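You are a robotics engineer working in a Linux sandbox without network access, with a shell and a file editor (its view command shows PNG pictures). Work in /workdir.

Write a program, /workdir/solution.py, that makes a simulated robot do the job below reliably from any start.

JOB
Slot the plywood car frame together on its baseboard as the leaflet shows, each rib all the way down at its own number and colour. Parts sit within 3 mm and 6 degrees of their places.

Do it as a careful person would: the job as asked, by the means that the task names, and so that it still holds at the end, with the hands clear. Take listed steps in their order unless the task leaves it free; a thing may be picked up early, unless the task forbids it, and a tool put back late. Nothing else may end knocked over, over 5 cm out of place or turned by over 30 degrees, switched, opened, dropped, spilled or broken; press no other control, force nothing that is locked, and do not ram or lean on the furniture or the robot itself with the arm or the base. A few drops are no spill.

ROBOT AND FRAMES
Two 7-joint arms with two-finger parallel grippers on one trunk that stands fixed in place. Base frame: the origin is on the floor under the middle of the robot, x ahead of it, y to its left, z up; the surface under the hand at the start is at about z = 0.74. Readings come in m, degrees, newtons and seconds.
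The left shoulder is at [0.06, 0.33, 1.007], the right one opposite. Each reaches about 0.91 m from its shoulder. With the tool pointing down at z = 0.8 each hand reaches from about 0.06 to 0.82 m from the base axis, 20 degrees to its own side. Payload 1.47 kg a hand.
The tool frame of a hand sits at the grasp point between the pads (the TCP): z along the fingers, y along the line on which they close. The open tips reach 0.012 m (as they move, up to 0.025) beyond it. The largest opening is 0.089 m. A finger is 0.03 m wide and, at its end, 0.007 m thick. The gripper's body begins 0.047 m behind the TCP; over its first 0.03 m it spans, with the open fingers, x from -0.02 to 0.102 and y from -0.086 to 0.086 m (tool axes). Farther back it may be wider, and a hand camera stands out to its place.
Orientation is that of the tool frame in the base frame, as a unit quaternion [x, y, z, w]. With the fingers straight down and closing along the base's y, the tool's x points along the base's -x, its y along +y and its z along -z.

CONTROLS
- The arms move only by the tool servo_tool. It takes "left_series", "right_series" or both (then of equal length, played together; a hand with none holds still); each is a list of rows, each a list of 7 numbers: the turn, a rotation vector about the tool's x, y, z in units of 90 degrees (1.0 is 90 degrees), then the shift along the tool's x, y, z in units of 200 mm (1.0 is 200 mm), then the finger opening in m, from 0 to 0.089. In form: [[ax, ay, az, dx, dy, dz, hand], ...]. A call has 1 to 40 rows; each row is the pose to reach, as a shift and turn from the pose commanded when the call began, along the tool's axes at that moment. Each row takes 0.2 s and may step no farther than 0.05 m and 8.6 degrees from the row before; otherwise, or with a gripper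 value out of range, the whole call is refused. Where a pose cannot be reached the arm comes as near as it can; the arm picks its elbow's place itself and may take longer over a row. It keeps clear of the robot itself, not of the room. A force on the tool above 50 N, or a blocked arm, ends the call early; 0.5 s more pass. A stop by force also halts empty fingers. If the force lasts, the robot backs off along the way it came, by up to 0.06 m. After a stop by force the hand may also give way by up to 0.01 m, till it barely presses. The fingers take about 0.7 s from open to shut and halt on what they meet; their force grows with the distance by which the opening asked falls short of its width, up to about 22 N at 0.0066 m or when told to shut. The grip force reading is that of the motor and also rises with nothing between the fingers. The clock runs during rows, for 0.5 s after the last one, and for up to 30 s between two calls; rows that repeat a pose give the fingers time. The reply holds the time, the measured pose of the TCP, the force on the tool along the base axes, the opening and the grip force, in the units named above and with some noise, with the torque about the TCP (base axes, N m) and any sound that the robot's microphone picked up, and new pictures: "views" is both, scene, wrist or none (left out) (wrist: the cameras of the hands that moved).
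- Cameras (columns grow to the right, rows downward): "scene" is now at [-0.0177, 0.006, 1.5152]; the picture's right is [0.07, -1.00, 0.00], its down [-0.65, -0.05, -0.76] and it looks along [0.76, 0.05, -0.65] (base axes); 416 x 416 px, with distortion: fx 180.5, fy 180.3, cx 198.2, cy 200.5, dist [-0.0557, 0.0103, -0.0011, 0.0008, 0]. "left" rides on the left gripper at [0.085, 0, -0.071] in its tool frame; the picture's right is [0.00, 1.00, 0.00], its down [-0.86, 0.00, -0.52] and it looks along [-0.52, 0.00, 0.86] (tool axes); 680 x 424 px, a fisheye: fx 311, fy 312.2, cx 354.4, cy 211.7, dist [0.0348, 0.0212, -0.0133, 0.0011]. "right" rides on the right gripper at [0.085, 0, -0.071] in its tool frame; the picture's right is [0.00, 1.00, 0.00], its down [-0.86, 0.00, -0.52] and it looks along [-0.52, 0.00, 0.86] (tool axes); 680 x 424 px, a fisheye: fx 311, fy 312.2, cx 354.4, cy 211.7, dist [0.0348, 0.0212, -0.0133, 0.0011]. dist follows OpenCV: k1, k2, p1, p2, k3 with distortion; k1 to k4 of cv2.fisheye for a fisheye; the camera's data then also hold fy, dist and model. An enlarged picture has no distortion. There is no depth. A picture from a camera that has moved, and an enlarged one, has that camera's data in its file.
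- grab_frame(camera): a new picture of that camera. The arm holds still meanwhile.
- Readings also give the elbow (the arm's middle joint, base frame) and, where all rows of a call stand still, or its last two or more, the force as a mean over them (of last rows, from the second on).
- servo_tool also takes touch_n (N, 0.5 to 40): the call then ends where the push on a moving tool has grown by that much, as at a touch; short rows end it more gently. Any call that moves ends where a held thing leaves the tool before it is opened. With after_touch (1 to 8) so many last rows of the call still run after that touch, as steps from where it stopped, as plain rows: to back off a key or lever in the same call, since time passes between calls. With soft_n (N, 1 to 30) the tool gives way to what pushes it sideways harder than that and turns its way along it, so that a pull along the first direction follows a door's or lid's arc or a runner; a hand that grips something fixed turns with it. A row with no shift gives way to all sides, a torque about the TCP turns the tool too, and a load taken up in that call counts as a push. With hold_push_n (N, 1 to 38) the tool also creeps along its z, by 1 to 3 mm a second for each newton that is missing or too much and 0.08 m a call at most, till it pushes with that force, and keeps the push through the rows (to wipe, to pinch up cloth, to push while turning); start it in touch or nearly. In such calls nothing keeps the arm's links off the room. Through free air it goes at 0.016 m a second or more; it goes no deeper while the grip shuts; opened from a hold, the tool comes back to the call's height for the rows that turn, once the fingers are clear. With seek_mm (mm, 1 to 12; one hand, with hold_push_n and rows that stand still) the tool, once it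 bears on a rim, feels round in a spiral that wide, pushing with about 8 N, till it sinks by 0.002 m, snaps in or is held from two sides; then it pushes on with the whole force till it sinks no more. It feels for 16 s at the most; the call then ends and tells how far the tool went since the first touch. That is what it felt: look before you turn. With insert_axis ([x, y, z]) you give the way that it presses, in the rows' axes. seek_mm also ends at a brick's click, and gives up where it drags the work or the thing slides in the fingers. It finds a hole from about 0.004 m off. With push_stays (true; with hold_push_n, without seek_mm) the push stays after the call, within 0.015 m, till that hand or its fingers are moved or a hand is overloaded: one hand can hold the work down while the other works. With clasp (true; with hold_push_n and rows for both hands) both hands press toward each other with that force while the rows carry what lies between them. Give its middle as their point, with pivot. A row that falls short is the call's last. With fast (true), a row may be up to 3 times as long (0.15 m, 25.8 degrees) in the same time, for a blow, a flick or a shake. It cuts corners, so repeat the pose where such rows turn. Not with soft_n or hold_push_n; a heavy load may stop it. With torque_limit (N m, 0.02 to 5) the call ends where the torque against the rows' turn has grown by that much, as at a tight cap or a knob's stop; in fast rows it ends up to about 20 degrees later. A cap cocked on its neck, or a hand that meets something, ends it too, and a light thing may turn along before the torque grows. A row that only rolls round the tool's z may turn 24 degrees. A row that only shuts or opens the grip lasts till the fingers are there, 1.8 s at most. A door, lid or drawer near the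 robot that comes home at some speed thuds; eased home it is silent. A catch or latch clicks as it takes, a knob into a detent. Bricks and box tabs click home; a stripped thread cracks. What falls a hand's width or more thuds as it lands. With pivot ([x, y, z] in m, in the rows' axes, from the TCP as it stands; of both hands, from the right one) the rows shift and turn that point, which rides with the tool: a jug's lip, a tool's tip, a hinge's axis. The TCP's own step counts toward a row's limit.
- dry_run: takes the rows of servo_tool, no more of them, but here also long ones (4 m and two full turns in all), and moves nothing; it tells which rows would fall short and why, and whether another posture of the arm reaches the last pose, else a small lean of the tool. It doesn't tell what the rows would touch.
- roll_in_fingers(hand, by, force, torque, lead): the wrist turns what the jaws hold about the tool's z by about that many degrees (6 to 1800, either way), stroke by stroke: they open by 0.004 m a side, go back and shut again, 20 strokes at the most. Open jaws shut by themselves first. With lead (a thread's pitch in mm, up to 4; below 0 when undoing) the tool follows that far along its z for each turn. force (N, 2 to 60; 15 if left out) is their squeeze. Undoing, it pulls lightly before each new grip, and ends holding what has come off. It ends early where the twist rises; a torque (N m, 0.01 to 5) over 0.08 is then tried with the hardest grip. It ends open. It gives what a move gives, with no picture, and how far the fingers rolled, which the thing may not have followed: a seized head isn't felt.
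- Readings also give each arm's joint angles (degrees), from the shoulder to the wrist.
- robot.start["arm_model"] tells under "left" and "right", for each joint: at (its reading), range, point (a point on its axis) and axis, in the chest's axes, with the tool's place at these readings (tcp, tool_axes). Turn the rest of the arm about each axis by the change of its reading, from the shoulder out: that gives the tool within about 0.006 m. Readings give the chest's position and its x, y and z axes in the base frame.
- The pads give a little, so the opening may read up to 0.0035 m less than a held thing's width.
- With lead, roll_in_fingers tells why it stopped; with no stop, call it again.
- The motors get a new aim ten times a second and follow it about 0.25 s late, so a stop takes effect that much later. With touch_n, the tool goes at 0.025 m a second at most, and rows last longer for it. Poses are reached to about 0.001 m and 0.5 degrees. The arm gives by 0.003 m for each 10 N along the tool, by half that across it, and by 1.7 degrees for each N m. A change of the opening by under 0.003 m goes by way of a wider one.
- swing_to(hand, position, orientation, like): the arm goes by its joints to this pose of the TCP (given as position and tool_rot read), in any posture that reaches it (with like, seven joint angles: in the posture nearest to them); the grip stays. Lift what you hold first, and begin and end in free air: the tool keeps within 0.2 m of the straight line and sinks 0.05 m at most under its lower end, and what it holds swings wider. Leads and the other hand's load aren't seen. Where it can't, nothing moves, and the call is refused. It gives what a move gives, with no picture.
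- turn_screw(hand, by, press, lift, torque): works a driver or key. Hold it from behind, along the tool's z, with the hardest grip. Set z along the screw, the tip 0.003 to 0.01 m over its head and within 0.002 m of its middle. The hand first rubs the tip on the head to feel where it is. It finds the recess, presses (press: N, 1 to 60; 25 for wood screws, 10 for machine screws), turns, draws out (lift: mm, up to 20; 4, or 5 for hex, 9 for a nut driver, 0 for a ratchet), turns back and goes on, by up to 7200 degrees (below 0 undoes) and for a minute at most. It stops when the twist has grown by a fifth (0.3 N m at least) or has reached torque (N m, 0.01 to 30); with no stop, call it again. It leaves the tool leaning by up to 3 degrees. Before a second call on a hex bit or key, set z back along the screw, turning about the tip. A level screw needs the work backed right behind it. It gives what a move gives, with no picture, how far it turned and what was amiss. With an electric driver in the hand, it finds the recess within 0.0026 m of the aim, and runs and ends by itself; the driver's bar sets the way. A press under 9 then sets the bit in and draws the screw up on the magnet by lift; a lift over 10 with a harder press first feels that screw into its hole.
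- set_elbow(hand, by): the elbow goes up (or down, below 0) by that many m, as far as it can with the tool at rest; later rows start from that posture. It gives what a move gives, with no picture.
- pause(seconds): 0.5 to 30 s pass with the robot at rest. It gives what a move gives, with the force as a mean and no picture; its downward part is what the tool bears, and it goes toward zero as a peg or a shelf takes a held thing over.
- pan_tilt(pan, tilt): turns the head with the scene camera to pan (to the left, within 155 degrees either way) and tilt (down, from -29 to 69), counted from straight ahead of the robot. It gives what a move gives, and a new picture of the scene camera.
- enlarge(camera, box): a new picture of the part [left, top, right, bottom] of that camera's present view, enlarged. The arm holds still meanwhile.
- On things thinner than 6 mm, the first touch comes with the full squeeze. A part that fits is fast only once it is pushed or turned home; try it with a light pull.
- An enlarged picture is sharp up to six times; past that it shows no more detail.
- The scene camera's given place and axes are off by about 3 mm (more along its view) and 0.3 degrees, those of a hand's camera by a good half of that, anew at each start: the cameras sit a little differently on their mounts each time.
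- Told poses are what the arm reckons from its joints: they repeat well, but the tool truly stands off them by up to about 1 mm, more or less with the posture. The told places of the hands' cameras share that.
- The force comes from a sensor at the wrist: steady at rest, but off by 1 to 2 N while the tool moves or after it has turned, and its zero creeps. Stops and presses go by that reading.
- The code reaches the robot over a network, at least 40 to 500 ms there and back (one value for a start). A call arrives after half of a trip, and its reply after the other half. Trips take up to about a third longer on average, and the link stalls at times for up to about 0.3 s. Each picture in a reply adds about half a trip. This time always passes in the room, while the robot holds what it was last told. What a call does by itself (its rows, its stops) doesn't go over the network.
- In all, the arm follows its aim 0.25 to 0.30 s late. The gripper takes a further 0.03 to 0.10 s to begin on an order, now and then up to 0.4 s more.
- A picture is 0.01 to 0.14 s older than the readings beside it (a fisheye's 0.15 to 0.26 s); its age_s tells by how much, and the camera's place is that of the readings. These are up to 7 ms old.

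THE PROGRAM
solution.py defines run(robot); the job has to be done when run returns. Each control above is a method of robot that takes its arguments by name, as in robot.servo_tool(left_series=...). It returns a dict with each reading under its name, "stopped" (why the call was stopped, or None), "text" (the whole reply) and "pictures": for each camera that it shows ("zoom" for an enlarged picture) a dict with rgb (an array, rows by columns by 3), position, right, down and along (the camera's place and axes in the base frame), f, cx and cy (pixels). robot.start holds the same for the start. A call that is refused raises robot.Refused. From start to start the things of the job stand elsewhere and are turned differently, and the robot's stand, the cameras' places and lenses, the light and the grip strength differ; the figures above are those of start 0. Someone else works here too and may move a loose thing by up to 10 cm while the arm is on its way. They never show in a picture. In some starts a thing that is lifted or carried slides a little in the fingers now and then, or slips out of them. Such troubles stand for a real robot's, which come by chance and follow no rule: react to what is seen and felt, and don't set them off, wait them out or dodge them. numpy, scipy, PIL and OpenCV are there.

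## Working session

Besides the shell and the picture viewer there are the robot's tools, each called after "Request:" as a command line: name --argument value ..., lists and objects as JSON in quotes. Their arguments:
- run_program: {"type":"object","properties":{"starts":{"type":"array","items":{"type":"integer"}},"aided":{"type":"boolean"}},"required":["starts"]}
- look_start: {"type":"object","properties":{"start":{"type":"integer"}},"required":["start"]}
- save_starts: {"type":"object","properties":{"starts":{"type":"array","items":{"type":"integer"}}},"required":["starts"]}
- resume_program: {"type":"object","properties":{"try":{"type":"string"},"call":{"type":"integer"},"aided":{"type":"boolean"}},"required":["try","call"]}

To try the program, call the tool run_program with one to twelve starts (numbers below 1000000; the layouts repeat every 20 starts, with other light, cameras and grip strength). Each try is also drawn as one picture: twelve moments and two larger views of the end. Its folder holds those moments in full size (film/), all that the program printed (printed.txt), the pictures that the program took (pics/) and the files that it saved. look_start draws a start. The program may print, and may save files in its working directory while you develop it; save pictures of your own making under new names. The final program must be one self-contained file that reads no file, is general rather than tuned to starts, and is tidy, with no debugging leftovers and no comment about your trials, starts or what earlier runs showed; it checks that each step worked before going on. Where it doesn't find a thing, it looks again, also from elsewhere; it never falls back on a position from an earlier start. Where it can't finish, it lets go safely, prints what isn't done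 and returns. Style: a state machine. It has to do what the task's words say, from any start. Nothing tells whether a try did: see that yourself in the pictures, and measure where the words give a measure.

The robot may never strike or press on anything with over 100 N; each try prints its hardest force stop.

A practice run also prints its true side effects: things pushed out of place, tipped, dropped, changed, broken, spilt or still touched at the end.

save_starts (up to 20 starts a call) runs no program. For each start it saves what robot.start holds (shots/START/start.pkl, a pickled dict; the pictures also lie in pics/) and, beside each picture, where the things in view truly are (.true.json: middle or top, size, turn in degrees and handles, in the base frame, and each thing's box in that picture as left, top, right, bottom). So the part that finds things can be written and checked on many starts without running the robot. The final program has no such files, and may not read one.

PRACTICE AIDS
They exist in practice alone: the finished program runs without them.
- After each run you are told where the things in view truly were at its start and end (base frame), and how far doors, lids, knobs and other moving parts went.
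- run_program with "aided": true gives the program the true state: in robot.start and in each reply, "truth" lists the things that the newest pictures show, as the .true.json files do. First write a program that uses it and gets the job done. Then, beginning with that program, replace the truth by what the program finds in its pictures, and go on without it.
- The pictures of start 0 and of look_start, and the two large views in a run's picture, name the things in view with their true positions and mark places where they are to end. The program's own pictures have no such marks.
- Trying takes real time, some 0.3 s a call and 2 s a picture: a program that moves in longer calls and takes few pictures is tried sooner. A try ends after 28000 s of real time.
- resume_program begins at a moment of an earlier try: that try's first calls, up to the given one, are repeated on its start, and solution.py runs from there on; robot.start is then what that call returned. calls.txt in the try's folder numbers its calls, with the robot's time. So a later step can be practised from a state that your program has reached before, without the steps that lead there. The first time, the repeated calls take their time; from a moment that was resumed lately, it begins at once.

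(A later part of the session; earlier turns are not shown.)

```bash
cd /workdir && cat src/parts.py src/grips.py
```

```text
# ---------------------------------------------------------------- parts

class Part(Body):
    """A piece of the frame.

    seat is its pose on the baseboard. Coming down, it meets its slots at the height entry over that, and it can
    catch on an edge down to the height catch. turns are the turns that leave it the same, flips those that are hard
    to tell by its colours, and holders the places along it where it stands between blocks.
    """

    def __init__(self, name, shape, seat, entry):
        super().__init__(shape)
        self.name, self.seat, self.entry = name, seat, entry
        self.home = None  # where it last stood on the mat

    def ways_round(self, board):
        """The poses that put the part where it is, the one nearest to its seat's bearing first."""
        seat = board.pose @ self.seat
        return sorted((self.pose @ turn for turn in self.turns), key=lambda place: gap(place, seat)[1])

    def is_seated(self, board):
        distance, angle = gap(self.ways_round(board)[0], board.pose @ self.seat)
        return distance < 2.2 * MM and angle < 5.0

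    def lowest(self, place):
        return apply(place, self.shape.skin)[:, 2].min()

    def over_all(self, tool, grip):
        """The tool pose, raised or lowered so that the hand and the part in that grip pass over everything."""
        return raised(tool, CARRY_HEIGHT - min(self.lowest(tool @ inv(grip.tool)), tool[2, 3] - 30 * MM))


class Profile(Part):
    catch, turns, holders = GROOVE_DEPTH, (np.eye(4),), (-110 * MM, 110 * MM)
    flips = (np.eye(4), HALF_TURN, *(pose(UP * 0.09, axis * math.pi) for axis in (ALONG, ACROSS)))

    def __init__(self, name, groove):
        super().__init__(f"{name} side profile", plywood(profile_outline(), 5 * MM),
                         level(groove, 0.0, -GROOVE_DEPTH, -math.pi / 2), GROOVE_DEPTH)


class Rib(Part):
    catch, turns, holders = 16.5 * MM, (np.eye(4), HALF_TURN), (0.0,)
    flips = (np.eye(4),)

    def __init__(self, colour, station):
        mouth = max(z for x, z in profile_outline() if abs(x + station) < PLY)
        super().__init__(f"{colour} rib", plywood(rib_outline(colour), 3 * MM, colour), level(0.0, station, 0.0),
                         mouth - GROOVE_DEPTH)


class Seated(Body):
    """A part that is in its place, and so moves with the baseboard."""

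    def __init__(self, part, board):
        self.part, self.board = part, board
        super().__init__(part.shape, board.pose @ part.seat)

    @property
    def pose(self):
        return self.board.pose @ self.on_board

    @pose.setter
    def pose(self, place):
        self.on_board = inv(self.board.pose) @ place

    def offset(self, point):
        """How far that point of it is from where it belongs, along the baseboard's axes."""
        return apply(self.on_board, point) - apply(self.part.seat, point)


def kit_parts():
    """The parts in the leaflet's order."""
    return [Profile("first", -GROOVE_X), Profile("second", GROOVE_X), *map(Rib, COLOURS, STATIONS)]
# ---------------------------------------------------------------- choosing a grip

class Grip:
    """A way to hold a part.

    tool is the tool's pose in the part's frame, width the part's width between the pads and depth how far the
    fingers reach over it. entry is the tool's pose when the fingers begin to close from the opening.
    """

    def __init__(self, tool, width, depth):
        self.tool = self.entry = tool
        self.width, self.depth, self.is_scoop = width, depth, False
        self.opening = min(8 * MM + 1.16 * width, OPEN_WIDE)

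    def scooping(self, angle):
        """This grip, entered with the tool tipped about the part's edge, so that one finger gets under that edge."""
        if not angle:
            return self
        grip, side = copy.copy(self), np.sign(angle)
        edge = pose((0.0, side * PLY / 2, fingertip(PLY) - self.depth))
        grip.is_scoop = True
        grip.opening = (PLY + self.depth * abs(math.sin(angle))) / math.cos(angle) + 8 * MM
        grip.entry = (self.tool @ edge @ pose(turn=-angle * ALONG) @ inv(edge)
                      @ pose(ACROSS * side * (PLY / 2 + SCOOP_GAP - grip.opening / 2)))
        return grip


def face_grips(shape, bearing_deg, offset, yaw_deg, lean_deg=0.0):
    """Grips on the faces, the deepest first, from that side of the shape (0 is its crown) and off its middle."""
    frame = pose(shape.middle, ACROSS * math.radians(bearing_deg))
    skin = apply(inv(frame), shape.skin)
    top = skin[np.abs(skin[:, 0] - offset) < (13 * MM if bearing_deg else 8 * MM), 2]
    if not len(top):
        return []
    return [Grip(frame @ pointing_down((offset, 0.0, top.max() + fingertip(PLY) - depth), yaw_deg, lean_deg), PLY, depth)
            for depth in np.arange(29.5, 5.0, -1.0) * MM]


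def pinches(shape):
    """The places where the pads can clamp a shape by its rim, the surest first: (middle, way across, width)."""
    facets = [(spread(a, b, MM), normal) for a, b, _, normal in shape.sides()]
    points = np.vstack([points for points, _ in facets])
    normals = np.vstack([np.tile(normal, (len(points), 1)) for points, normal in facets])
    found = []
    for angle, shift in product(np.radians(np.arange(-90, 90, 5)), np.arange(-0.12, 0.12, 4 * MM)):
        way, side = pose(turn=ACROSS * angle)[:3, :3].T[[2, 0]]
        under = np.abs((points - shape.middle) @ side - shift) < 16 * MM
        heights = (points[under] - shape.middle) @ way
        if not under.any() or not 40 * MM < np.ptp(heights) < OPEN_WIDE - 8 * MM:
            continue
        high, low = heights > heights.max() - 0.4 * MM, heights < heights.min() + 0.4 * MM
        lines = unit(points[under][high, None] - points[under][low])
        square = np.minimum((lines * normals[under][high, None]).sum(2), -(lines * normals[under][low]).sum(2))
        slant = math.degrees(math.acos(min(square.max(), 1.0)))
        if slant < STEEPEST_PINCH:
            middle = shape.middle + side * shift + way * (heights.max() + heights.min()) / 2
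            found.append((slant + 200 * abs(shift) + 500 * np.ptp(heights), middle, way, np.ptp(heights)))
    return [pinch[1:] for pinch in sorted(found, key=lambda pinch: pinch[0])]


def rim_grips(shape, up):
    """Grips across the rim of a shape that lies on a face. Each is a list, the deepest first."""
    down = -ACROSS * np.sign(up[1])
    for (middle, way, width), sense in product(pinches(shape), (1, -1)):
        tool = pose(middle)
        tool[:3, :3] = np.column_stack([np.cross(sense * way, down), sense * way, down])
        yield [Grip(tool @ pose(UP * (depth - PLY / 2 - fingertip(width))), width, depth)
               for depth in np.arange(14, 4, -1) * MM]


# How a part goes from one hand to the other: its pose in mid-air, the arm that takes it, that arm's grip,
# and the turn from the part's frame to the frame in which that grip is given.
Relay = namedtuple("Relay", "meeting taker grip turn")

# How a part is taken: by which arm, from which pose, in which grip, and the relay if it has to change hands.
Plan = namedtuple("Plan", "arm place grip relay")


class Planner:
    """Finds out how a part can get from where it is to its seat."""

    def __init__(self, job):
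        self.part, self.board, self.mid_air, self.failed = job.part, job.board, job.mid_air, job.failed
        self.arms = job.arms_by_side(self.part.pose[1, 3])
        self.obstacles = [body for body in job.bodies if body is not self.part] + job.holders
        self.resting = [arm.bodies_at(job.rest(arm), arm.opening) for arm in self.arms]
        self.seat = self.board.pose @ self.part.seat

    def plan(self):
        """The surest way to take the part, or None."""
        for scoop, depth in SURE_TO_DOUBTFUL:
            plan = None if scoop is None else self.direct(scoop, depth)
            plan = plan or self.relayed(self.takes(self.part.pose, scoop, depth))
            if plan:
                return plan
        return None

    def direct(self, scoop, depth):
        """A plan in which one hand takes the part, best by its crown, and seats it, or None."""
        places = self.part.ways_round(self.board)
        for place, arm in product(places, self.arms):
            for grip in self.crown_grips(arm, range(-30, 51, 5), depth, place, scoop):
                return Plan(arm, place, grip, None)
        for place in places:
            for grip in self.takes(place, scoop, depth, seated=True):
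                for arm in self.arms:
                    if all(self.reaches(arm, tool, grip, 0.0) for tool in (place @ grip.entry, self.seat @ grip.tool)):
                        return Plan(arm, place, grip, None)
        return None

    def relayed(self, grips):
        """A plan in which one hand takes the part in one of the grips and passes it on, or None."""
        place = self.part.pose
        for given in grips:
            hand = hand_at(given.tool, given.opening)
            for giver, taker in (self.arms, self.arms[::-1]):
                if not self.reaches(giver, place @ given.entry, given, 0.0):
                    continue
                for taken, turn in product(self.takeovers[taker], self.part.turns):
                    if apart(hand, hand_at(turn @ taken.tool, OPEN_TO_TAKE_OVER), 6 * MM):
                        meeting = self.meeting(giver, given.tool, taker, turn @ taken.tool)
                        if meeting is not None:
                            return Plan(giver, place, given, Relay(meeting, taker, taken, turn))
        return None

    def shove(self, before):
        """How closed fingers can push the part into the open: (arm, the tool's first pose, its last), or None.

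        Pushing it back against the way before comes last.
        """
        part, choices = self.part, []
        for quarter in range(4):
            way = level(0.0, 0.0, 0.0, yaw_of(part.pose) + quarter * math.pi / 2)[:3, 0]
            for distance in np.arange(10, 81, 10) * MM:
                after = moved(part.pose, way * distance)
                if self.overlap(after) > self.overlap(part.pose) + 3:
                    break
                if distance > 25 * MM and self.stray(after) < self.stray(part.pose) + 10 * MM:
                    free = any(any(self.takes(after, scoop, depth + 3 * MM)) for scoop, depth in SURE_TO_DOUBTFUL[:4:3])
                    rank = way @ before < -0.5, not free, abs(distance - 52 * MM) if free else -distance
                    choices.append((rank, distance, way))
        for _, distance, way in sorted(choices, key=lambda choice: choice[0]):
            for start, arm in product(self.pushers(way, distance), self.arms):
                end = moved(start, way * (distance + SHOVE_RUN_UP))
                if self.gets_to(arm, start, end, at_height(start, LOOK_HEIGHT), at_height(end, LOOK_HEIGHT)):
                    return arm, start, end
        return None

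    def overlap(self, place):
        """With how many points the part at that place and the things round it reach into one another."""
        part = Body(self.part.shape, raised(place, 2 * MM))
        return sum((part.distance(other.skin) < -MM).sum() + (other.distance(part.skin) < -MM).sum()
                   for other in self.obstacles)

    def stray(self, place):
        """How far the part at that place is outside the area in which the hands work at ease."""
        off = apply(place, self.part.shape.middle) - self.board.pose[:3, 3] - ALONG * 0.05
        return np.maximum(np.abs(off[:2]) - (0.09, 0.41), 0.0).sum()

    def pushers(self, way, distance):
        """The tool poses from which closed fingers have room to push the part that way; the lowest first."""
        part = self.part
        frame = level(*apply(part.pose, part.shape.middle)[:2], 0.0, math.atan2(way[1], way[0]))
        skin = apply(inv(frame), part.skin)
        tips = max(part.lowest(part.pose), MAT_TOP) + np.arange(1, 45, 3.6) * MM
        for tip, lean, side, yaw in product(tips, np.radians([0, 30]), sorted(np.arange(-24, 25, 2) * MM, key=abs),
                                            (90, -90, 0, 180)):
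            along, across = np.array((7, 15) if yaw % 180 else (15, 7)) * MM  # half the fingertips' size
            ahead = skin[(np.abs(skin[:, 1] - side) < across - 3 * MM) & (skin[:, 2] > tip + 3 * MM), 0]
            if len(ahead) > 8:
                start = (frame @ pose((ahead.min() - along - SHOVE_RUN_UP, side, tip + along * math.sin(lean)),
                                      -lean * ACROSS) @ pointing_down(UP * fingertip(0.0), yaw))
                path = [moved(start, way * run) for run in np.linspace(distance + SHOVE_RUN_UP, 0.0, 10)]
                path += [raised(end, height * MM) for end in (path[0], start) for height in (15, 30, 50)]
                if (not self.tried_in_vain(start) and apart(hand_at(start, 0.0), [part], 2 * MM)
                        and all(self.has_room(tool, 0.0, MM) for tool in path)):
                    yield start

    @cached_property
    def takeovers(self):
        return {arm: list(self.crown_grips(arm, range(-20, 41, 10), 9 * MM)) for arm in self.arms}

    def crown_grips(self, arm, leans, depth, place=None, scoop=0):
        """The grips on the crown in which the arm can seat the part, and take it from the place if one is given.

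        The most central and upright come first.
        """
        yaw = 0 if self.seat[:3, 0] @ (self.seat[:3, 3] - arm.shoulder) > 0 else 180
        choices = product(np.array([0, 12, -12, 24, -24, 32, -32]) * MM, leans, SPARE_REACH)
        grips = {}
        for offset, lean, spare in sorted(choices, key=lambda c: abs(c[1]) + (2 * abs(c[0]) - 0.8 * c[2]) / MM):
            if (offset, lean) not in grips:
                grips[offset, lean] = self.deepest(
                    face_grips(self.part.shape, 0, offset, yaw, lean), depth, place, scoop, seated=True)
            grip = grips[offset, lean]
            if (grip is not None and self.reaches(arm, self.seat @ grip.tool, grip, spare)
                    and (place is None or self.reaches(arm, place @ grip.entry, grip, spare))):
                grips[offset, lean] = None
                yield grip

    def takes(self, place, scoop, depth, seated=False):
        """The grips that have room with the part at that place: on its faces, or with no scoop given, on its rim."""
        shape, up = self.part.shape, place[2, :3]
        if scoop is None:
            choices = rim_grips(shape, up) if abs(up[1]) > 0.7 else ()
        else:
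            sides = product(range(-165, 181, 15), np.array([0, 15, -15, 30, -30, 45, -45, 55, -55]) * MM, (0, 180))
            choices = sorted(filter(None, (face_grips(shape, *side) for side in sides)), key=lambda grips: (
                200 * np.linalg.norm(grips[0].tool[:3, 3] - shape.middle) + 10 * up @ grips[0].tool[:3, 2]))
        return filter(None, (self.deepest(grips, depth, place, scoop or 0, seated) for grips in choices))

    def deepest(self, grips, depth, place, scoop, seated):
        """The first of the grips that has room at the place and in the seat, if the one of that depth has."""
        def usable(grip):
            return (not seated or self.can_seat(grip)) and (place is None or self.can_enter(place, grip))

        grips = [grip for grip in grips if depth <= grip.depth and (not scoop or grip.depth < DEEPEST_SCOOP)]
        if grips and scoop:
            angle = math.copysign(math.radians(scoop), -(place @ grips[0].tool)[2, 1])
            grips = [grip.scooping(angle) for grip in grips]
        return next(filter(usable, grips)) if grips and usable(grips[-1]) else None

    def can_seat(self, grip):
        """Whether the hand has room to seat the part and let go of it, with its camera looking down on the frame."""
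        tool = self.seat @ grip.tool
        lean = math.degrees(math.atan2(tool[2, 0], -tool[2, 2]))
        return SEATING_LEANS[0] < lean < SEATING_LEANS[1] and self.has_room(tool, OPEN_TO_RELEASE - MM)

    def can_enter(self, place, grip):
        """Whether the hand has room to come to the part at that place and to close, in a way not tried in vain."""
        tool = place @ grip.entry
        floor = MAT_TOP if grip.width == PLY else max(TABLE_TOP, min(MAT_TOP, self.part.lowest(place))) - 0.6 * MM
        if tool[2, 2] > -math.cos(math.radians(MOST_TILT)) or self.tried_in_vain(tool):
            return False
        hand = hand_at(tool, grip.opening)
        closed = [] if grip.is_scoop else hand_at(tool, grip.width)
        return (min(body.skin[:, 2].min() for body in hand + closed) > floor
                and apart(hand, [Body(self.part.shape, place)], 1.2 * MM)
                and all(self.has_room(backed_off(tool, back * MM), grip.opening) for back in (0, 20, 45)))

    def tried_in_vain(self, tool):
        return sum(np.less(gap(tool, tried), (20 * MM, 20)).all() for tried in self.failed) > 1

    def has_room(self, tool, opening, margin=2 * MM):
        wrist = tool[:3, 3] - 0.25 * tool[:3, 2]
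        return wrist[0] < self.board.pose[0, 3] + WRIST_ROOM and apart(hand_at(tool, opening), self.obstacles, margin)

    def reaches(self, arm, tool, grip, spare):
        return self.gets_to(arm, tool, arm.farther(self.part.over_all(tool, grip), spare), backed_off(tool, 0.05))

    def gets_to(self, arm, *tools):
        """Whether the arm reaches the tool poses, clear of the other arm at rest."""
        other = self.resting[arm is self.arms[0]]
        return all(bodies and apart(bodies, other, 25 * MM) for bodies in (arm.bodies_at(tool, PLY) for tool in tools))

    def showing(self, arm, grip, head):
        """The tool pose in mid-air at which that view shows most of the held part's face."""
        choices = []
        for nearer, yaw in product((0.0, 0.07, 0.14), np.radians([0, 45, -45, 70, -70, 90, -90])):
            tool = pose(self.mid_air - ALONG * nearer, UP * yaw) @ placed(self.seat @ grip.tool, np.zeros(3))
            if self.gets_to(arm, tool):
                seen = head.sees(apply(tool @ inv(grip.tool), self.part.shape.skin), arm.bodies_at(tool, PLY)).mean()
                choices.append((seen * abs(unit(head.pose[:3, 3] - tool[:3, 3]) @ tool[:3, 1]) - nearer, tool))
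        if not choices:
            raise Trouble(f"the {self.part.name} cannot be shown to the head")
        return max(choices, key=lambda choice: choice[0])[1]

    def meeting(self, giver, given, taker, taken):
        """A pose of the part in mid-air that both tools reach, each from its own side, or None."""
        across = unit(taken[:3, 2] - given[:3, 2]) * giver.outward
        up = -taken[:3, 2] - given[:3, 2] + 0.01 * given[:3, 0]
        along = unit(np.cross(across, up))
        square = np.eye(4)
        square[:3, :3] = along, across, np.cross(along, across)
        square = square @ pose(-(given[:3, 3] + taken[:3, 3]) / 2)
        for nearer, yaw, pitch in product((0.0, 0.07), np.radians([0, 25, -25, 50, -50]), np.radians([0, -25, 25])):
            place = pose(self.mid_air - ALONG * nearer, UP * yaw) @ pose(turn=ACROSS * pitch) @ square
            ours, theirs = ([arm.bodies_at(backed_off(place @ tool, back), OPEN_TO_TAKE_OVER) for back in (0.0, 0.1)]
                            for arm, tool in ((giver, given), (taker, taken)))
            if all(ours + theirs) and all(apart(ours[a], theirs[b], 5 * MM) for a, b in ((0, 0), (0, 1), (1, 0))):
                return place
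        return None
```

```bash
cd /workdir && cat src/view.py src/fit.py src/find.py
```

```text
# ---------------------------------------------------------------- pictures

class Camera:
    """What is known of a camera beyond the data that come with its pictures."""

    def __init__(self, picture):
        self.pose = np.eye(4)
        palest = picture["rgb"].min(2)
        self.white = np.median(picture["rgb"][palest >= np.percentile(palest, 95)], axis=0)


class View:
    """A picture with the place of its camera. obstacles are bodies that may block the view."""

    def __init__(self, picture, camera, obstacles=()):
        self.data, self.camera, self.obstacles = picture, camera, list(obstacles)
        self.told = pose(picture["position"])
        axes = np.column_stack([picture["right"], picture["down"], picture["along"]])
        self.told[:3, :3] = Rotation.from_matrix(axes).as_matrix()
        self.rgb = cv2.GaussianBlur(picture["rgb"].astype(np.float32), (0, 0), 0.6)

    @property
    def pose(self):
        return self.told @ self.camera.pose

    def project(self, points):
        """The pixels of points in the room; -1 for those that the camera can't see."""
        local = apply(inv(self.pose), points)
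        x, y, z = local[..., 0], local[..., 1], local[..., 2]
        data, radius = self.data, np.maximum(np.hypot(x, y), 1e-12)
        angle = np.arctan2(radius, z)
        if data.get("model") == "fisheye":
            scale = angle * np.polyval([*data["dist"][3::-1], 1.0], angle ** 2) / radius
            u, v = x * scale, y * scale
        else:
            k1, k2, p1, p2, k3 = data.get("dist", np.zeros(5))
            x, y = x / np.maximum(z, 1e-6), y / np.maximum(z, 1e-6)
            square = np.minimum(x * x + y * y, 10.0)
            scale = np.polyval([k3, k2, k1, 1.0], square)
            u = x * scale + 2 * p1 * x * y + p2 * (square + 2 * x * x)
            v = y * scale + 2 * p2 * x * y + p1 * (square + 2 * y * y)
        pixels = np.stack([data["cx"] + data["f"] * u, data["cy"] + data.get("fy", data["f"]) * v], -1) - 0.5
        pixels[angle > 1.08] = -1.0
        return pixels

    def shows(self, pixels, border=3):
        height, width = self.rgb.shape[:2]
        return np.all((pixels >= border) & (pixels < (width - border, height - border)), axis=-1)

    def sample(self, pixels, image=None):
        """The picture, or an image of its size, at a two-dimensional array of pixels."""
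        return cv2.remap(self.rgb if image is None else image, pixels.astype(np.float32), None, cv2.INTER_LINEAR,
                         borderMode=cv2.BORDER_REPLICATE)

    @cached_property
    def evidence(self):
        """For each surface, an image of how well the pixels fit it; below 0 where the mat shows instead."""
        logs = np.log(cv2.GaussianBlur(self.rgb, (0, 0), 0.7) / self.camera.white.astype(np.float32) + 0.04)
        tint = (logs[..., 0] - logs[..., 1]) + 1j * (logs[..., 2] - logs[..., 1])
        brightness = np.log(np.exp(logs).mean(2) / 1.04)
        layers = {}
        for name, (red, blue, least, most) in SURFACES.items():
            strength = math.hypot(red, blue)
            off = tint * complex(np.exp(-1j * math.atan2(blue, red))) - strength
            misfit = ((off.real / (0.04 + 0.25 * strength)) ** 2 + (off.imag / (0.04 + 0.1 * strength)) ** 2
                      + ((brightness - np.clip(brightness, least, most)) / (0.4 if name == "lit wood" else 0.15)) ** 2)
            layer = cv2.GaussianBlur(np.exp(-misfit / 2), (0, 0), 1.2)
            if name == "lit wood":  # a wide expanse of a colour is table, floor or cloth
                layer -= cv2.blur(layer, (161, 161)) * 0.7
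            elif name not in ("white", "mat"):
                layer -= cv2.blur(layer, (61, 61)) * (0.7 if name == "wood" else 1.0)
            layers[name] = layer
        return np.array([np.round(LEVELS * (layer - 0.6 * layers["mat"] * (name != "lit wood"))).astype(np.int8)
                         for name, layer in layers.items()])

    def without(self, bodies):
        """This view, with the plain wood of those parts no longer counting as a sign of another."""
        covered = np.zeros(self.rgb.shape[:2], np.uint8)
        for face in (face for body in bodies for face in np.split(self.project(body.skin), 2)):
            corners = np.round(face[face[:, 0] != -1.0]).astype(np.int32)
            if len(corners):
                cv2.fillPoly(covered, [corners], 1)
        view = copy.copy(self)
        view.evidence = self.evidence.copy()
        view.evidence[RIM:LIT_WOOD, cv2.dilate(covered, None) > 0] //= 5
        return view

    def rate(self, points, surfaces):
        """How well the picture fits those surfaces (their numbers) at the points; 0 outside it."""
        pixels = self.project(points)
        shown = self.shows(pixels)
        cells = np.where(shown[..., None], pixels + 0.5, 0).astype(int)
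        return self.evidence[surfaces, cells[..., 1], cells[..., 0]] * shown / LEVELS

    def sees(self, points, bodies, own=None):
        """Which points lie in the picture with nothing in front. own is the body that they are on."""
        seen = self.shows(self.project(points))
        for body in self.obstacles + bodies:
            back = inv(body.pose)
            seen[seen] = ~body.shape.hides(apply(back, self.pose[:3, 3]), apply(back, points[seen]),
                                           -0.6 * MM if body is own else 0.8 * MM)
        return seen
# ---------------------------------------------------------------- fitting outlines to pictures

class Outline:
    """The edges of a body that a view should show."""

    def __init__(self, view, body, bodies):
        self.view, self.body = view, body
        points, along, first, second, into_first, into_second, looks = np.split(body.shape.edges, 7, axis=1)
        sight = unit(apply(inv(body.pose), view.pose[:3, 3]) - points)
        facing = np.c_[(sight * first).sum(1), (sight * second).sum(1)]
        shown = facing > 0.0
        shown[:, 0] &= (facing[:, 0] > GRAZING) | ~shown[:, 1]
        shown[:, 1] &= (facing[:, 1] > GRAZING) | ~shown[:, 0]
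        look = looks[np.arange(len(looks)), shown @ (1, 2) - 1].astype(int)
        keep = (facing.max(1) > GRAZING) & (look >= 0) & (np.abs((sight * along).sum(1)) < 0.95)
        keep[keep] = view.sees(apply(body.pose, points[keep]), bodies, body)
        self.points, self.along, self.look = points[keep], along[keep], look[keep]
        self.inward = np.where(shown[:, :1], into_first, into_second)[keep]
        self.found = self.weight = None

    def linearise(self):
        """The edges' pixels, their normals in the picture, and how those move with the points."""
        turn, points = self.body.pose[:3, :3], apply(self.body.pose, self.points)
        pixels = self.view.project(points + np.vstack([np.zeros(3), np.eye(3)])[:, None] * 1e-5)
        slope = np.moveaxis(pixels[1:] - pixels[0], 0, -1) / 1e-5
        along = np.einsum("nij,nj->ni", slope, self.along @ turn.T)
        normals = unit(np.c_[-along[:, 1], along[:, 0]])
        slope = np.einsum("ni,nij->nj", normals, slope)
        sign = np.where((slope * (self.inward @ turn.T)).sum(1) < 0, -1.0, 1.0)[:, None]
        return pixels[0], normals * sign, slope * sign

    def search(self, reach):
        """Looks for each edge within that distance, across it."""
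        pixels, normals, slope = self.linearise()
        step = np.maximum(np.linalg.norm(slope, axis=1) * reach / 10, 0.45)
        offsets = np.arange(-14, 15)
        line = pixels[:, None] + (step[:, None] * offsets)[..., None] * normals[:, None]
        sideways = np.c_[-normals[:, 1], normals[:, 0]][:, None] * 0.8
        colours = (self.view.sample(line + sideways) + self.view.sample(line - sideways)) / 2
        kernel = np.arange(-4, 5) * np.exp(-np.arange(-4, 5) ** 2 / 3.4)
        change = np.lib.stride_tricks.sliding_window_view(colours, 9, axis=1) @ (2 * kernel / np.abs(kernel).sum())
        change /= colours.mean(1, keepdims=True) + 15.0
        look = EDGE_LOOKS[self.look]
        strength = (change * look[:, None, :3]).sum(2) + np.linalg.norm(change, axis=2) * look[:, 3:] / 1.7
        left, middle, right = strength[:, :-2], strength[:, 1:-1], strength[:, 2:]
        peak = (middle > left) & (middle >= right) & (middle > FAINTEST_EDGE)
        merit = np.where(peak, np.sqrt(np.abs(middle)) * np.exp(-(offsets[5:-5] / 9.0) ** 2), 0.0)
        rows, best = np.arange(len(merit)), merit.argmax(1)
        left, middle, right = left[rows, best], middle[rows, best], right[rows, best]
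        shift = offsets[5 + best] + np.clip(0.5 * (right - left) / np.maximum(2 * middle - left - right, 1e-9), -1, 1)
        self.found = pixels + (shift * step)[:, None] * normals
        self.weight = np.where(peak[rows, best] & self.view.shows(self.found), np.minimum(middle / 0.2, 1.0), 0.0)

    def misfit(self):
        """How far the found edges lie from the outline in pixels, the pixels per metre, and the slopes."""
        pixels, normals, slope = self.linearise()
        return ((self.found - pixels) * normals).sum(1), np.linalg.norm(slope, axis=1), slope


class Loose:
    """A body or camera whose pose is to be fitted: how far it may be off along and about its own axes."""

    def __init__(self, thing, shift_mm, turn_deg, pivot=(0.0, 0.0, 0.0)):
        self.thing, self.pivot = thing, pose(pivot)
        self.spread = np.r_[np.multiply(shift_mm, np.ones(3)) * MM, np.radians(turn_deg) * np.ones(3)] + 1e-7
        self.expected = thing.pose @ self.pivot

    def drift(self):
        change = inv(self.expected) @ self.thing.pose @ self.pivot
        return np.r_[change[:3, 3], turn_of(change)]

    def slopes(self, outline, slope):
        """How the outline's edges move across themselves with each of the six freedoms."""
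        if self.thing is outline.body:
            frame, sign = self.thing.pose @ self.pivot, 1.0
        elif self.thing is outline.view.camera:
            frame, sign = outline.view.pose, -1.0
        else:
            return np.zeros((len(slope), 6))
        slope = sign * slope @ frame[:3, :3]
        return np.c_[slope, np.cross(apply(inv(frame) @ outline.body.pose, outline.points), slope)]


def fit(views, targets, loose, bodies, reaches=NEAR):
    """Moves the loose things till the targets' edges lie on the edges in the views.

    Returns for each target the share of its edges that were found in place.
    """
    prior = np.concatenate([item.spread for item in loose]) ** -2
    for turn, reach in enumerate(reaches):
        if turn % 2 == 0:
            outlines = [Outline(view, body, bodies) for view in views for body in targets]
            outlines = [outline for outline in outlines if len(outline.points)]
        for outline in outlines:
            outline.search(reach * MM)
        for softness in (0.6, 0.35, 0.2):
            normal, pull = np.diag(prior), -prior * np.concatenate([item.drift() for item in loose])
            for outline in outlines:
                error, scale, slope = outline.misfit()
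                noise = np.hypot(0.7, scale * 0.25 * MM)
                weight = outline.weight / (1 + (error / np.maximum(scale * reach * MM * softness, 0.5)) ** 2) ** 2
                slopes = np.hstack([item.slopes(outline, slope) for item in loose])
                normal += slopes.T @ (slopes * (weight / noise ** 2)[:, None])
                pull += slopes.T @ (error * weight / noise ** 2)
            for item, step in zip(loose, np.linalg.solve(normal, pull).reshape(-1, 6)):
                item.thing.pose = item.thing.pose @ item.pivot @ pose(step[:3], step[3:]) @ inv(item.pivot)
    results = []
    for body in targets:
        hits = [np.zeros(0)]
        for outline in (outline for outline in outlines if outline.body is body):
            error, scale, _ = outline.misfit()
            hits.append((outline.weight > 0) & (np.abs(error) < np.maximum(0.9, scale * 0.5 * MM)))
        hits = np.concatenate(hits)
        results.append(hits.sum() / (len(hits) + 5))
    fit.outlines = outlines
    return results
# ---------------------------------------------------------------- searching pictures

def poses_of(positions, turns):
    poses = np.tile(np.eye(4), (len(positions), 1, 1))
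    poses[:, :3, :3], poses[:, :3, 3] = Rotation.from_rotvec(turns).as_matrix(), positions
    return poses


def carried(poses, points):
    """The points of a shape at each of many poses."""
    return points @ poses[:, :3, :3].transpose(0, 2, 1) + poses[:, None, :3, 3]


def likeness(shape, poses, views):
    """How well the colours in the views fit the shape at each of the poses."""
    if len(poses) > BATCH:
        return np.concatenate([likeness(shape, poses[k:k + BATCH], views) for k in range(0, len(poses), BATCH)])
    points, normals = carried(poses, shape.patches[:, :3]), shape.patches[:, 3:6] @ poses[:, :3, :3].transpose(0, 2, 1)
    total = np.zeros(len(poses))
    for view in views:
        facing = (unit(view.pose[:3, 3] - points) * normals).sum(2)
        total += (np.clip(3 * facing, 0, 1) * view.rate(points, shape.patches[:, 6].astype(int))) @ shape.patches[:, 7]
    total /= shape.patches[:, 7].sum()
    lying = np.abs(poses[:, 2, 1]) > 0.35
    if shape.silhouette and lying.any():  # a face that looks up is lit, and stands out from what is round it
        inside, outside = (carried(poses[lying], points) for points in shape.silhouette)
        for view in views:
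            contrast = view.rate(inside, LIT_WOOD).mean(1) - 0.8 * view.rate(outside, LIT_WOOD).mean(1)
            total[lying] += 0.35 * contrast
    return total


def has_room(body, poses, bodies):
    """Which poses keep the body out of the table and of the other bodies."""
    if len(poses) > BATCH:
        return np.concatenate([has_room(body, poses[k:k + BATCH], bodies) for k in range(0, len(poses), BATCH)])
    points = carried(poses, body.shape.patches[:, :3])
    inside = points[..., 2] < TABLE_TOP - 4 * MM
    for other in (other for other in bodies if other is not body):
        inside |= other.distance(points) < MM
    return inside.mean(1) < 0.4


def climb(shape, poses, views, shift_mm, turn_deg, pivot, tries=60):
    """Improves each pose by trials round it, ever closer. Returns the poses, the best one first."""
    chance = np.random.default_rng(0)
    pivot = pose(pivot)
    rows, best = np.arange(len(poses)) * tries, np.zeros((len(poses), 6))
    for scale in (1.2, 1.0, 0.7, 0.5, 0.3, 0.2):
        steps = chance.normal(0.0, scale, (len(poses) * tries, 6)) * (chance.random((len(poses) * tries, 6)) < 0.6)
        steps[rows] = 0.0
        steps += np.repeat(best, tries, axis=0)
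        trials = (np.repeat(poses, tries, axis=0) @ pivot
                  @ poses_of(steps[:, :3] * shift_mm * MM, steps[:, 3:] * np.radians(turn_deg)) @ inv(pivot))
        scores = likeness(shape, trials, views) - 0.002 * (steps ** 2).sum(1)
        winners = rows + scores.reshape(-1, tries).argmax(1)
        best = steps[winners]
    return trials[winners[np.argsort(-scores[winners])]]


def spots(surface, heights, views, count):
    """The places at those heights over the table that look most like that surface."""
    floor = np.stack(np.meshgrid(*(np.arange(*span, 4 * MM) for span in WORK_AREA), 0.0), -1).reshape(-1, 3)
    votes = np.array([sum(view.rate(floor + UP * height, list(SURFACES).index(surface)) for view in views)
                      for height in heights])
    levels, cells = np.unravel_index(np.argsort(-votes, axis=None)[:120 * count], votes.shape)
    best, found = floor[cells] + np.outer(np.take(heights, levels), UP), []
    while len(best) and len(found) < count:
        found.append(best[0])
        best = best[np.linalg.norm(best - best[0], axis=1) > 10 * MM]
    return np.array(found)


def pinned(mark, places, turns):
    """Poses that put a mark of a shape at each of the places, with each of the turns."""
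    return poses_of(np.repeat(places, len(turns), axis=0), np.tile(turns, (len(places), 1))) @ pose(-mark)


def standing_poses(shape, height, views):
    """Likely poses of a shape that stands level with its origin at that height."""
    turns = np.radians(np.arange(0, 360, 4))[:, None] * UP
    return np.vstack([pinned(mark, spots(surface, [height + mark[2]], views, 25), turns)
                      for surface, mark in shape.marks])


def fallen_poses(shape, views):
    """Sets of likely poses of a shape that stands askew, leans or lies."""
    chance = np.random.default_rng(0)
    heights = np.arange(TABLE_TOP + 4 * MM, TABLE_TOP + 0.14, 5 * MM)
    marked, lit = spots(shape.marks[0][0], heights, views, 20), spots("lit wood", heights[:14], views, 150)
    for least, most, roll in ((0, 20, 6), (20, 55, 10), (55, 90, 30)):
        angles = np.c_[chance.uniform(0, 360, 2000), chance.uniform(least, most, 2000) * chance.choice((-1, 1), 2000),
                       chance.standard_cauchy(2000) * roll]
        turns = Rotation.from_euler("ZXY", angles, degrees=True).as_rotvec()
        yield np.vstack([pinned(mark, marked, turns[k::len(shape.marks)]) for k, (_, mark) in enumerate(shape.marks)])
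        if least:
            yield pinned(shape.middle, lit, turns[:400])
    flat = Rotation.from_euler("ZX", list(product(range(0, 360, 5), (-96, -84, 84, 96))), degrees=True).as_rotvec()
    yield pinned(shape.middle, spots("lit wood", heights[1:5], views, 200), flat)


def settle(body, views, bodies, shift_mm, turn_deg, reaches=NEAR, about_foot=False):
    """Corrects a body's pose by up to a few times those amounts. Returns how well it then fits the views."""
    pivot = UP * (0.0 if about_foot else body.shape.high[2])
    loose = Loose(body, shift_mm, turn_deg, pivot)
    body.pose = climb(body.shape, body.pose[None], views, shift_mm, turn_deg, pivot, tries=200)[0]
    return fit(views, [body], [loose], bodies, reaches)[0]


def settle_best(body, poses, views, bodies, *spreads):
    """Settles the body from each of the poses and keeps the best. Returns how well that fits the views."""
    results = []
    for place in poses:
        body.pose = place
        results.append((settle(body, views, bodies, *spreads), body.pose))
    share, body.pose = max(results, key=lambda result: result[0])
    return share


def wrong_colour(body, views, bodies):
    """Whether another colour shows on the patches that should show the body's own."""
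    patches = body.shape.patches[body.shape.patches[:, 6] < len(COLOURS)]
    points, normals = apply(body.pose, patches[:, :3]), patches[:, 3:6] @ body.pose[:3, :3].T
    votes = 0
    for view in views:
        seen = ((unit(view.pose[:3, 3] - points) * normals).sum(1) > 0.4) & view.sees(points, bodies, body)
        rates = view.rate(points[seen], np.arange(len(COLOURS))[:, None])
        votes += np.where(rates.argmax(0) == patches[seen, 6], 1, -1) @ (rates.max(0) > FAINTEST_MARK)
    return votes < 0


def guesses(body, poses, views, bodies, shift_mm, turn_deg, count=6):
    """The few poses, from many, at which the colours in the views fit the body best."""
    shape = body.shape
    poses = poses[np.argsort(-likeness(shape, poses, views))[:2000]]
    poses = unlike(shape, poses[has_room(body, poses, bodies)], 40)
    if len(poses):
        poses = climb(shape, poses, views, shift_mm, turn_deg, UP * shape.high[2])
    return unlike(shape, poses, count)


def find(body, poses, views, bodies, shift_mm, turn_deg, reaches=NEAR):
    """Puts the body at the best of the poses, if that fits the views well. Returns whether it did."""
    before, results = body.pose, []
    bodies = [other for other in bodies if other is not body] + [body]
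    for place in poses:
        body.pose = place
        share = settle(body, views, bodies, shift_mm, turn_deg, reaches)
        if share > GOOD_FIT and has_room(body, body.pose[None], bodies)[0] and not wrong_colour(body, views, bodies):
            results.append((share ** 2 * likeness(body.shape, body.pose[None], views)[0], body.pose))
    body.pose = max(results, key=lambda result: result[0])[1] if results else before
    return bool(results)


def unlike(shape, poses, count):
    """The first so many poses that differ clearly from all before them."""
    ends = carried(poses, np.array([shape.low, shape.high]))
    left, kept = np.arange(len(poses)), []
    while len(left) and len(kept) < count:
        kept.append(left[0])
        left = left[np.linalg.norm(ends[left] - ends[left[0]], axis=2).max(1) > 12 * MM]
    return poses[kept]
```

```bash
cd /workdir && python mk.py && time python mock1.py 0 1 4 5 8 10 13 2>&1 | tail -60; cat src/spy.py; cat sm.py
```

```text
1973 lines
The frame is complete.
[['second', 'r', 'z=[0.0', '0.6', '-0.8]'], ['red', 'l', 'z=[0.2', '-0.0', '-1.0]'], ['teal', 'r', 'z=[0.3', '-0.0', '-1.0]'], ['purple', 'r', 'z=[0.5', '-0.0', '-0.9]']]
0 0.6 0.105 t 348 calls 299
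The frame is complete.
[['purple', 'r', 'z=[0.2', '-0.0', '-1.0]']]
1 0.45 0.155 t 348 calls 299
   far right [ 0.632 -0.291  0.919] 247
The frame is complete.
[['second', 'r', 'z=[0.0', '0.6', '-0.8]'], ['red', 'l', 'z=[0.3', '-0.0', '-1.0]'], ['yellow', 'r', 'z=[0.2', '-0.0', '-1.0]'], ['teal', 'r', 'z=[0.4', '-0.0', '-0.9]'], ['purple', 'r', 'z=[0.7', '0.0', '-0.7]']]
4 0.6 0.155 t 349 calls 299
The frame is complete.
[['first', 'l', 'z=[0.0', '-0.1', '-1.0]'], ['second', 'r', 'z=[-0.0', '0.3', '-0.9]'], ['red', 'l', 'z=[0.2', '-0.0', '-1.0]'], ['teal', 'r', 'z=[0.1', '0.0', '-1.0]'], ['purple', 'r', 'z=[0.3', '-0.0', '-0.9]']]
5 0.6 0.055 t 347 calls 299
The frame is complete.
[]
8 0.45 0.055 t 347 calls 299
The frame is complete.
[['first', 'l', 'z=[-0.0', '-0.2', '-1.0]'], ['red', 'l', 'z=[0.2', '-0.0', '-1.0]']]
10 0.55 -0.045 t 347 calls 299
The frame is complete.
[['second', 'r', 'z=[0.0', '0.5', '-0.9]'], ['red', 'l', 'z=[-0.3', '-0.0', '-1.0]'], ['teal', 'r', 'z=[0.3', '-0.0', '-1.0]'], ['purple', 'r', 'z=[0.6', '-0.0', '-0.8]']]
13 0.55 0.155 t 348 calls 299
# ==== dev only
import pickle,time
def slim(r): return {k:({n:{a:b for a,b in p.items() if a!='rgb'} for n,p in v.items()} if k=='pictures' else v) for k,v in r.items()}
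class Spy:
    def __init__(s,robot):
        s.robot=robot;s.start=robot.start;s.last=robot.start;s.Refused=robot.Refused;s.known={};s.log=[];s.n=0;s.notes=[]
        s.see(robot.start.get('truth',[]))
    def see(s,truth):
        pr=[e for e in truth if 'side' in e['name']]
        if len(pr)==2: s.known['prof']=pr
        elif pr and 'prof' in s.known:
            k=int(np.argmin([np.linalg.norm(np.array(pr[0]['centre'])-e['centre']) for e in s.known['prof']]));s.known['prof']=list(s.known['prof']);s.known['prof'][k]=pr[0]
        for e in truth: s.known[e['name'].replace(' taped','')]=e
    def __getattr__(s,n):
        def call(**kw):
            s.n+=1
            if s.n>1100: raise SystemExit('too long')
            try: r=getattr(s.robot,n)(**kw)
            except s.Refused as e: s.n-=1;print('   REFUSED',n,{a:np.round(b,2).tolist() for a,b in kw.items() if a in('position','like')});raise
            s.log.append((n,kw,slim(r)))
            if 'clock' in r: s.last=r
            if 'truth' in r: s.see(r['truth'])
            if r.get('stopped') and 'as was asked' not in r['stopped']: print('   STOP',s.n,r['clock'],r['stopped'][11:70])
            if 'fell short' in r['text'] or 'would meet' in r['text']: print('   SHORT',s.n,[l for l in r['text'].split('\n') if 'short' in l or 'would meet' in l][0][:120])
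            return r
        return call
def f1(a): return '['+' '.join('%.1f'%x for x in a)+']'
def off(spy,b):
    if b.pose is None: return 'None'
    n=getattr(b,'name','grooved baseboard');c=apply(b.pose,b.shape.middle)
    e=min(spy.known['prof'],key=lambda e:np.linalg.norm(c-e['centre'])) if 'profile' in n and 'prof' in spy.known else spy.known.get(n)
    if e is None: return f1(c*1e3)
    y=(math.degrees(yaw_of(b.pose))-e.get('yaw',0)+(45 if n[0:3]=='gro' else 90))%(90 if n[0:3]=='gro' else 180)-(45 if n[0:3]=='gro' else 90)
    return f1([*(c-e['centre'])*1e3,y,math.degrees(math.acos(min(1,b.pose[2,2])))-e.get('tilt',0)])
_settle=settle;SHARES=[]
def settle(*a,**k):
    r=_settle(*a,**k);SHARES.append(r);return r
def run(robot):
    spy=Spy(robot);job=Job(spy);out=open('dev.txt','w');job.spy=spy
    def wrap(name):
        f=getattr(job,name)
        def g(*a):
            SHARES.clear();p=job.todo[0] if job.todo else None;r='EXC';n0=spy.n
            try:
                r=f(*a);return r
            finally:
                a=job.arm;line=f"{n0}-{spy.n} {spy.last['clock']:.0f}s {name}>{getattr(r,'__name__',r)} {p.name.split()[0] if p else ''} {a.side[0]} sh{np.round(SHARES[-6:],2).tolist()}"
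                if p and name in('locate','search','align','verify','hand_over','inspect'): line+=f' part{off(spy,p)}'
                if name in('survey','align','verify','follow_board'): line+=f' board{off(spy,job.board)}'
                if name in('align','verify','straighten') and job.profiles: line+=f' prof{f1(job.profile_offset()*1e3)}'
                if name=='survey': line+=''.join(f'\n   {q.name} {off(spy,q)}' for q in job.todo)+''.join(f'\n   cam {f1(c.pose[:3,3]*1e3)} {f1(np.degrees(turn_of(c.pose)))} {c.white}' for c in(job.arms[0].camera,job.arms[1].camera,job.head_camera))
                if name=='grasp' and job.grip is not None: G=job.grip.tool;line+=f' w={a.width*1e3:.1f}/{job.grip.width*1e3:.0f} at={G[0,3]*1e3:.0f},{G[2,3]*1e3:.0f} d={job.grip.depth*1e3:.0f} sc={gap(G,job.grip.entry)[1]:.0f} lean={math.degrees(math.acos(min(1,-G[2,2]))):.0f} z={f1(a.pose[:3,2])}'+(' RELAY' if job.relay else '')
                if name in('lift','carry','hand_over'): line+=f' w={a.width*1e3:.1f}'
                if name=='insert': line+=f' short={1e3*(a.pose[2,3]-job.seated_tool()[2,3]):.1f} F={a.force}'
                if name=='verify' and p.pose is not None: d=inv(job.board.pose@p.seat)@p.ways_round(job.board)[0];line+=f' seat{f1(d[:3,3]*1e3)}{f1(np.degrees(turn_of(d)))}'
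                out.write(line+'\n');out.flush()
                spy.notes.append(dict(n0=n0,n=spy.n,state=name,next=getattr(r,'__name__',r),part=p and p.name,arm=a.side,board=job.board.pose,todo={q.name:q.pose for q in job.todo+job.__dict__.get('left',[])},done={q.part.name:q.on_board for q in job.done},holders=[h.pose for h in job.holders],cams=[(c.pose,c.white) for c in(job.arms[0].camera,job.arms[1].camera,job.head_camera)],truth=dict(spy.known),grip=job.grip and job.grip.tool))
        g.__name__=name;setattr(job,name,g)
    for name in STATES:
        if hasattr(job,name): wrap(name)
    if 'HOOK' in globals(): HOOK(job,spy)
    import builtins;pr=builtins.print
    globals()['print']=lambda *a:(out.write(' '.join(map(str,a))+'\n'),None if 'in its place' in str(a[0]) or 'HOOK' in globals() and 'frame' not in str(a[0]) and 'RESULT' not in str(a[0]) else pr(*a))
    try: job.run()
    finally:
        if type(robot).__name__!='R':
            import gzip
            with gzip.open('notes.pkl.gz','wb') as f: pickle.dump(spy.notes,f)
            with gzip.open('log.pkl.gz','wb') as f: pickle.dump((slim(robot.start),[(n,kw,slim(r)) for n,kw,r in spy.log]),f)
STATES='survey locate search grasp lift carry align follow_board insert release verify recover put_back finish give_up straighten hand_over shove inspect'.split()
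"""short summary of dev.txt: only the parts that needed more than a plain re-grasp. run starts..."""
import sys,re
for s in sys.argv[2:]:
    L=open(f'runs/{sys.argv[1]}_start{s}/dev.txt').read().split('\n');blocks=[];b=[]
    for l in L:
        if l.startswith('   ') and not l.startswith(('   ST','   SH','   RE')) or 'survey>' in l: continue
        b.append(l)
        if l.startswith('SKIP') or re.search(r'verify>(locate|finish)',l) and 'in its place' in b[-2]: blocks.append(b);b=[]
    blocks.append(b);plain=0;print('=====',s)
    for b in blocks:
        t='\n'.join(b);g=t.count('grasp>lift')+t.count('grasp>EXC')
        if g<=2 and not re.search('RELAY|shove|SKIP|STOP|sc=[1-9]',t) and t.count('Trouble')<=1 and b is not blocks[-1]: plain+='DROPPED' in t;continue
        k=max([0]+[i+1 for i,l in enumerate(b) if 'DROPPED' in l][:1]);out=[]
        for l in b[k:]:
            if re.search('recover>search|release>verify|carry>align|lift>carry|^The|insert>release|^$|locate>grasp|>EXC',l) and 'grasp>EXC' not in l: continue
            l=re.sub(r' sh\[[^]]*\]','',l);l=re.sub(r' (board|prof)\[.*','',l);l=re.sub(r'^(\d+)-\d+ \d+s',r'\1',l);l=l.replace('Trouble: the','!');out.append(l[:105])
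        N=int(__import__('os').environ.get('N',14));print('\n'.join(out[:N])+(f'\n  ...{len(out)-N}: '+out[-1] if len(out)>N else '')+'\n-')
    print('plain',plain)
real	0m50.127s
user	0m48.954s
sys	0m0.514s
```

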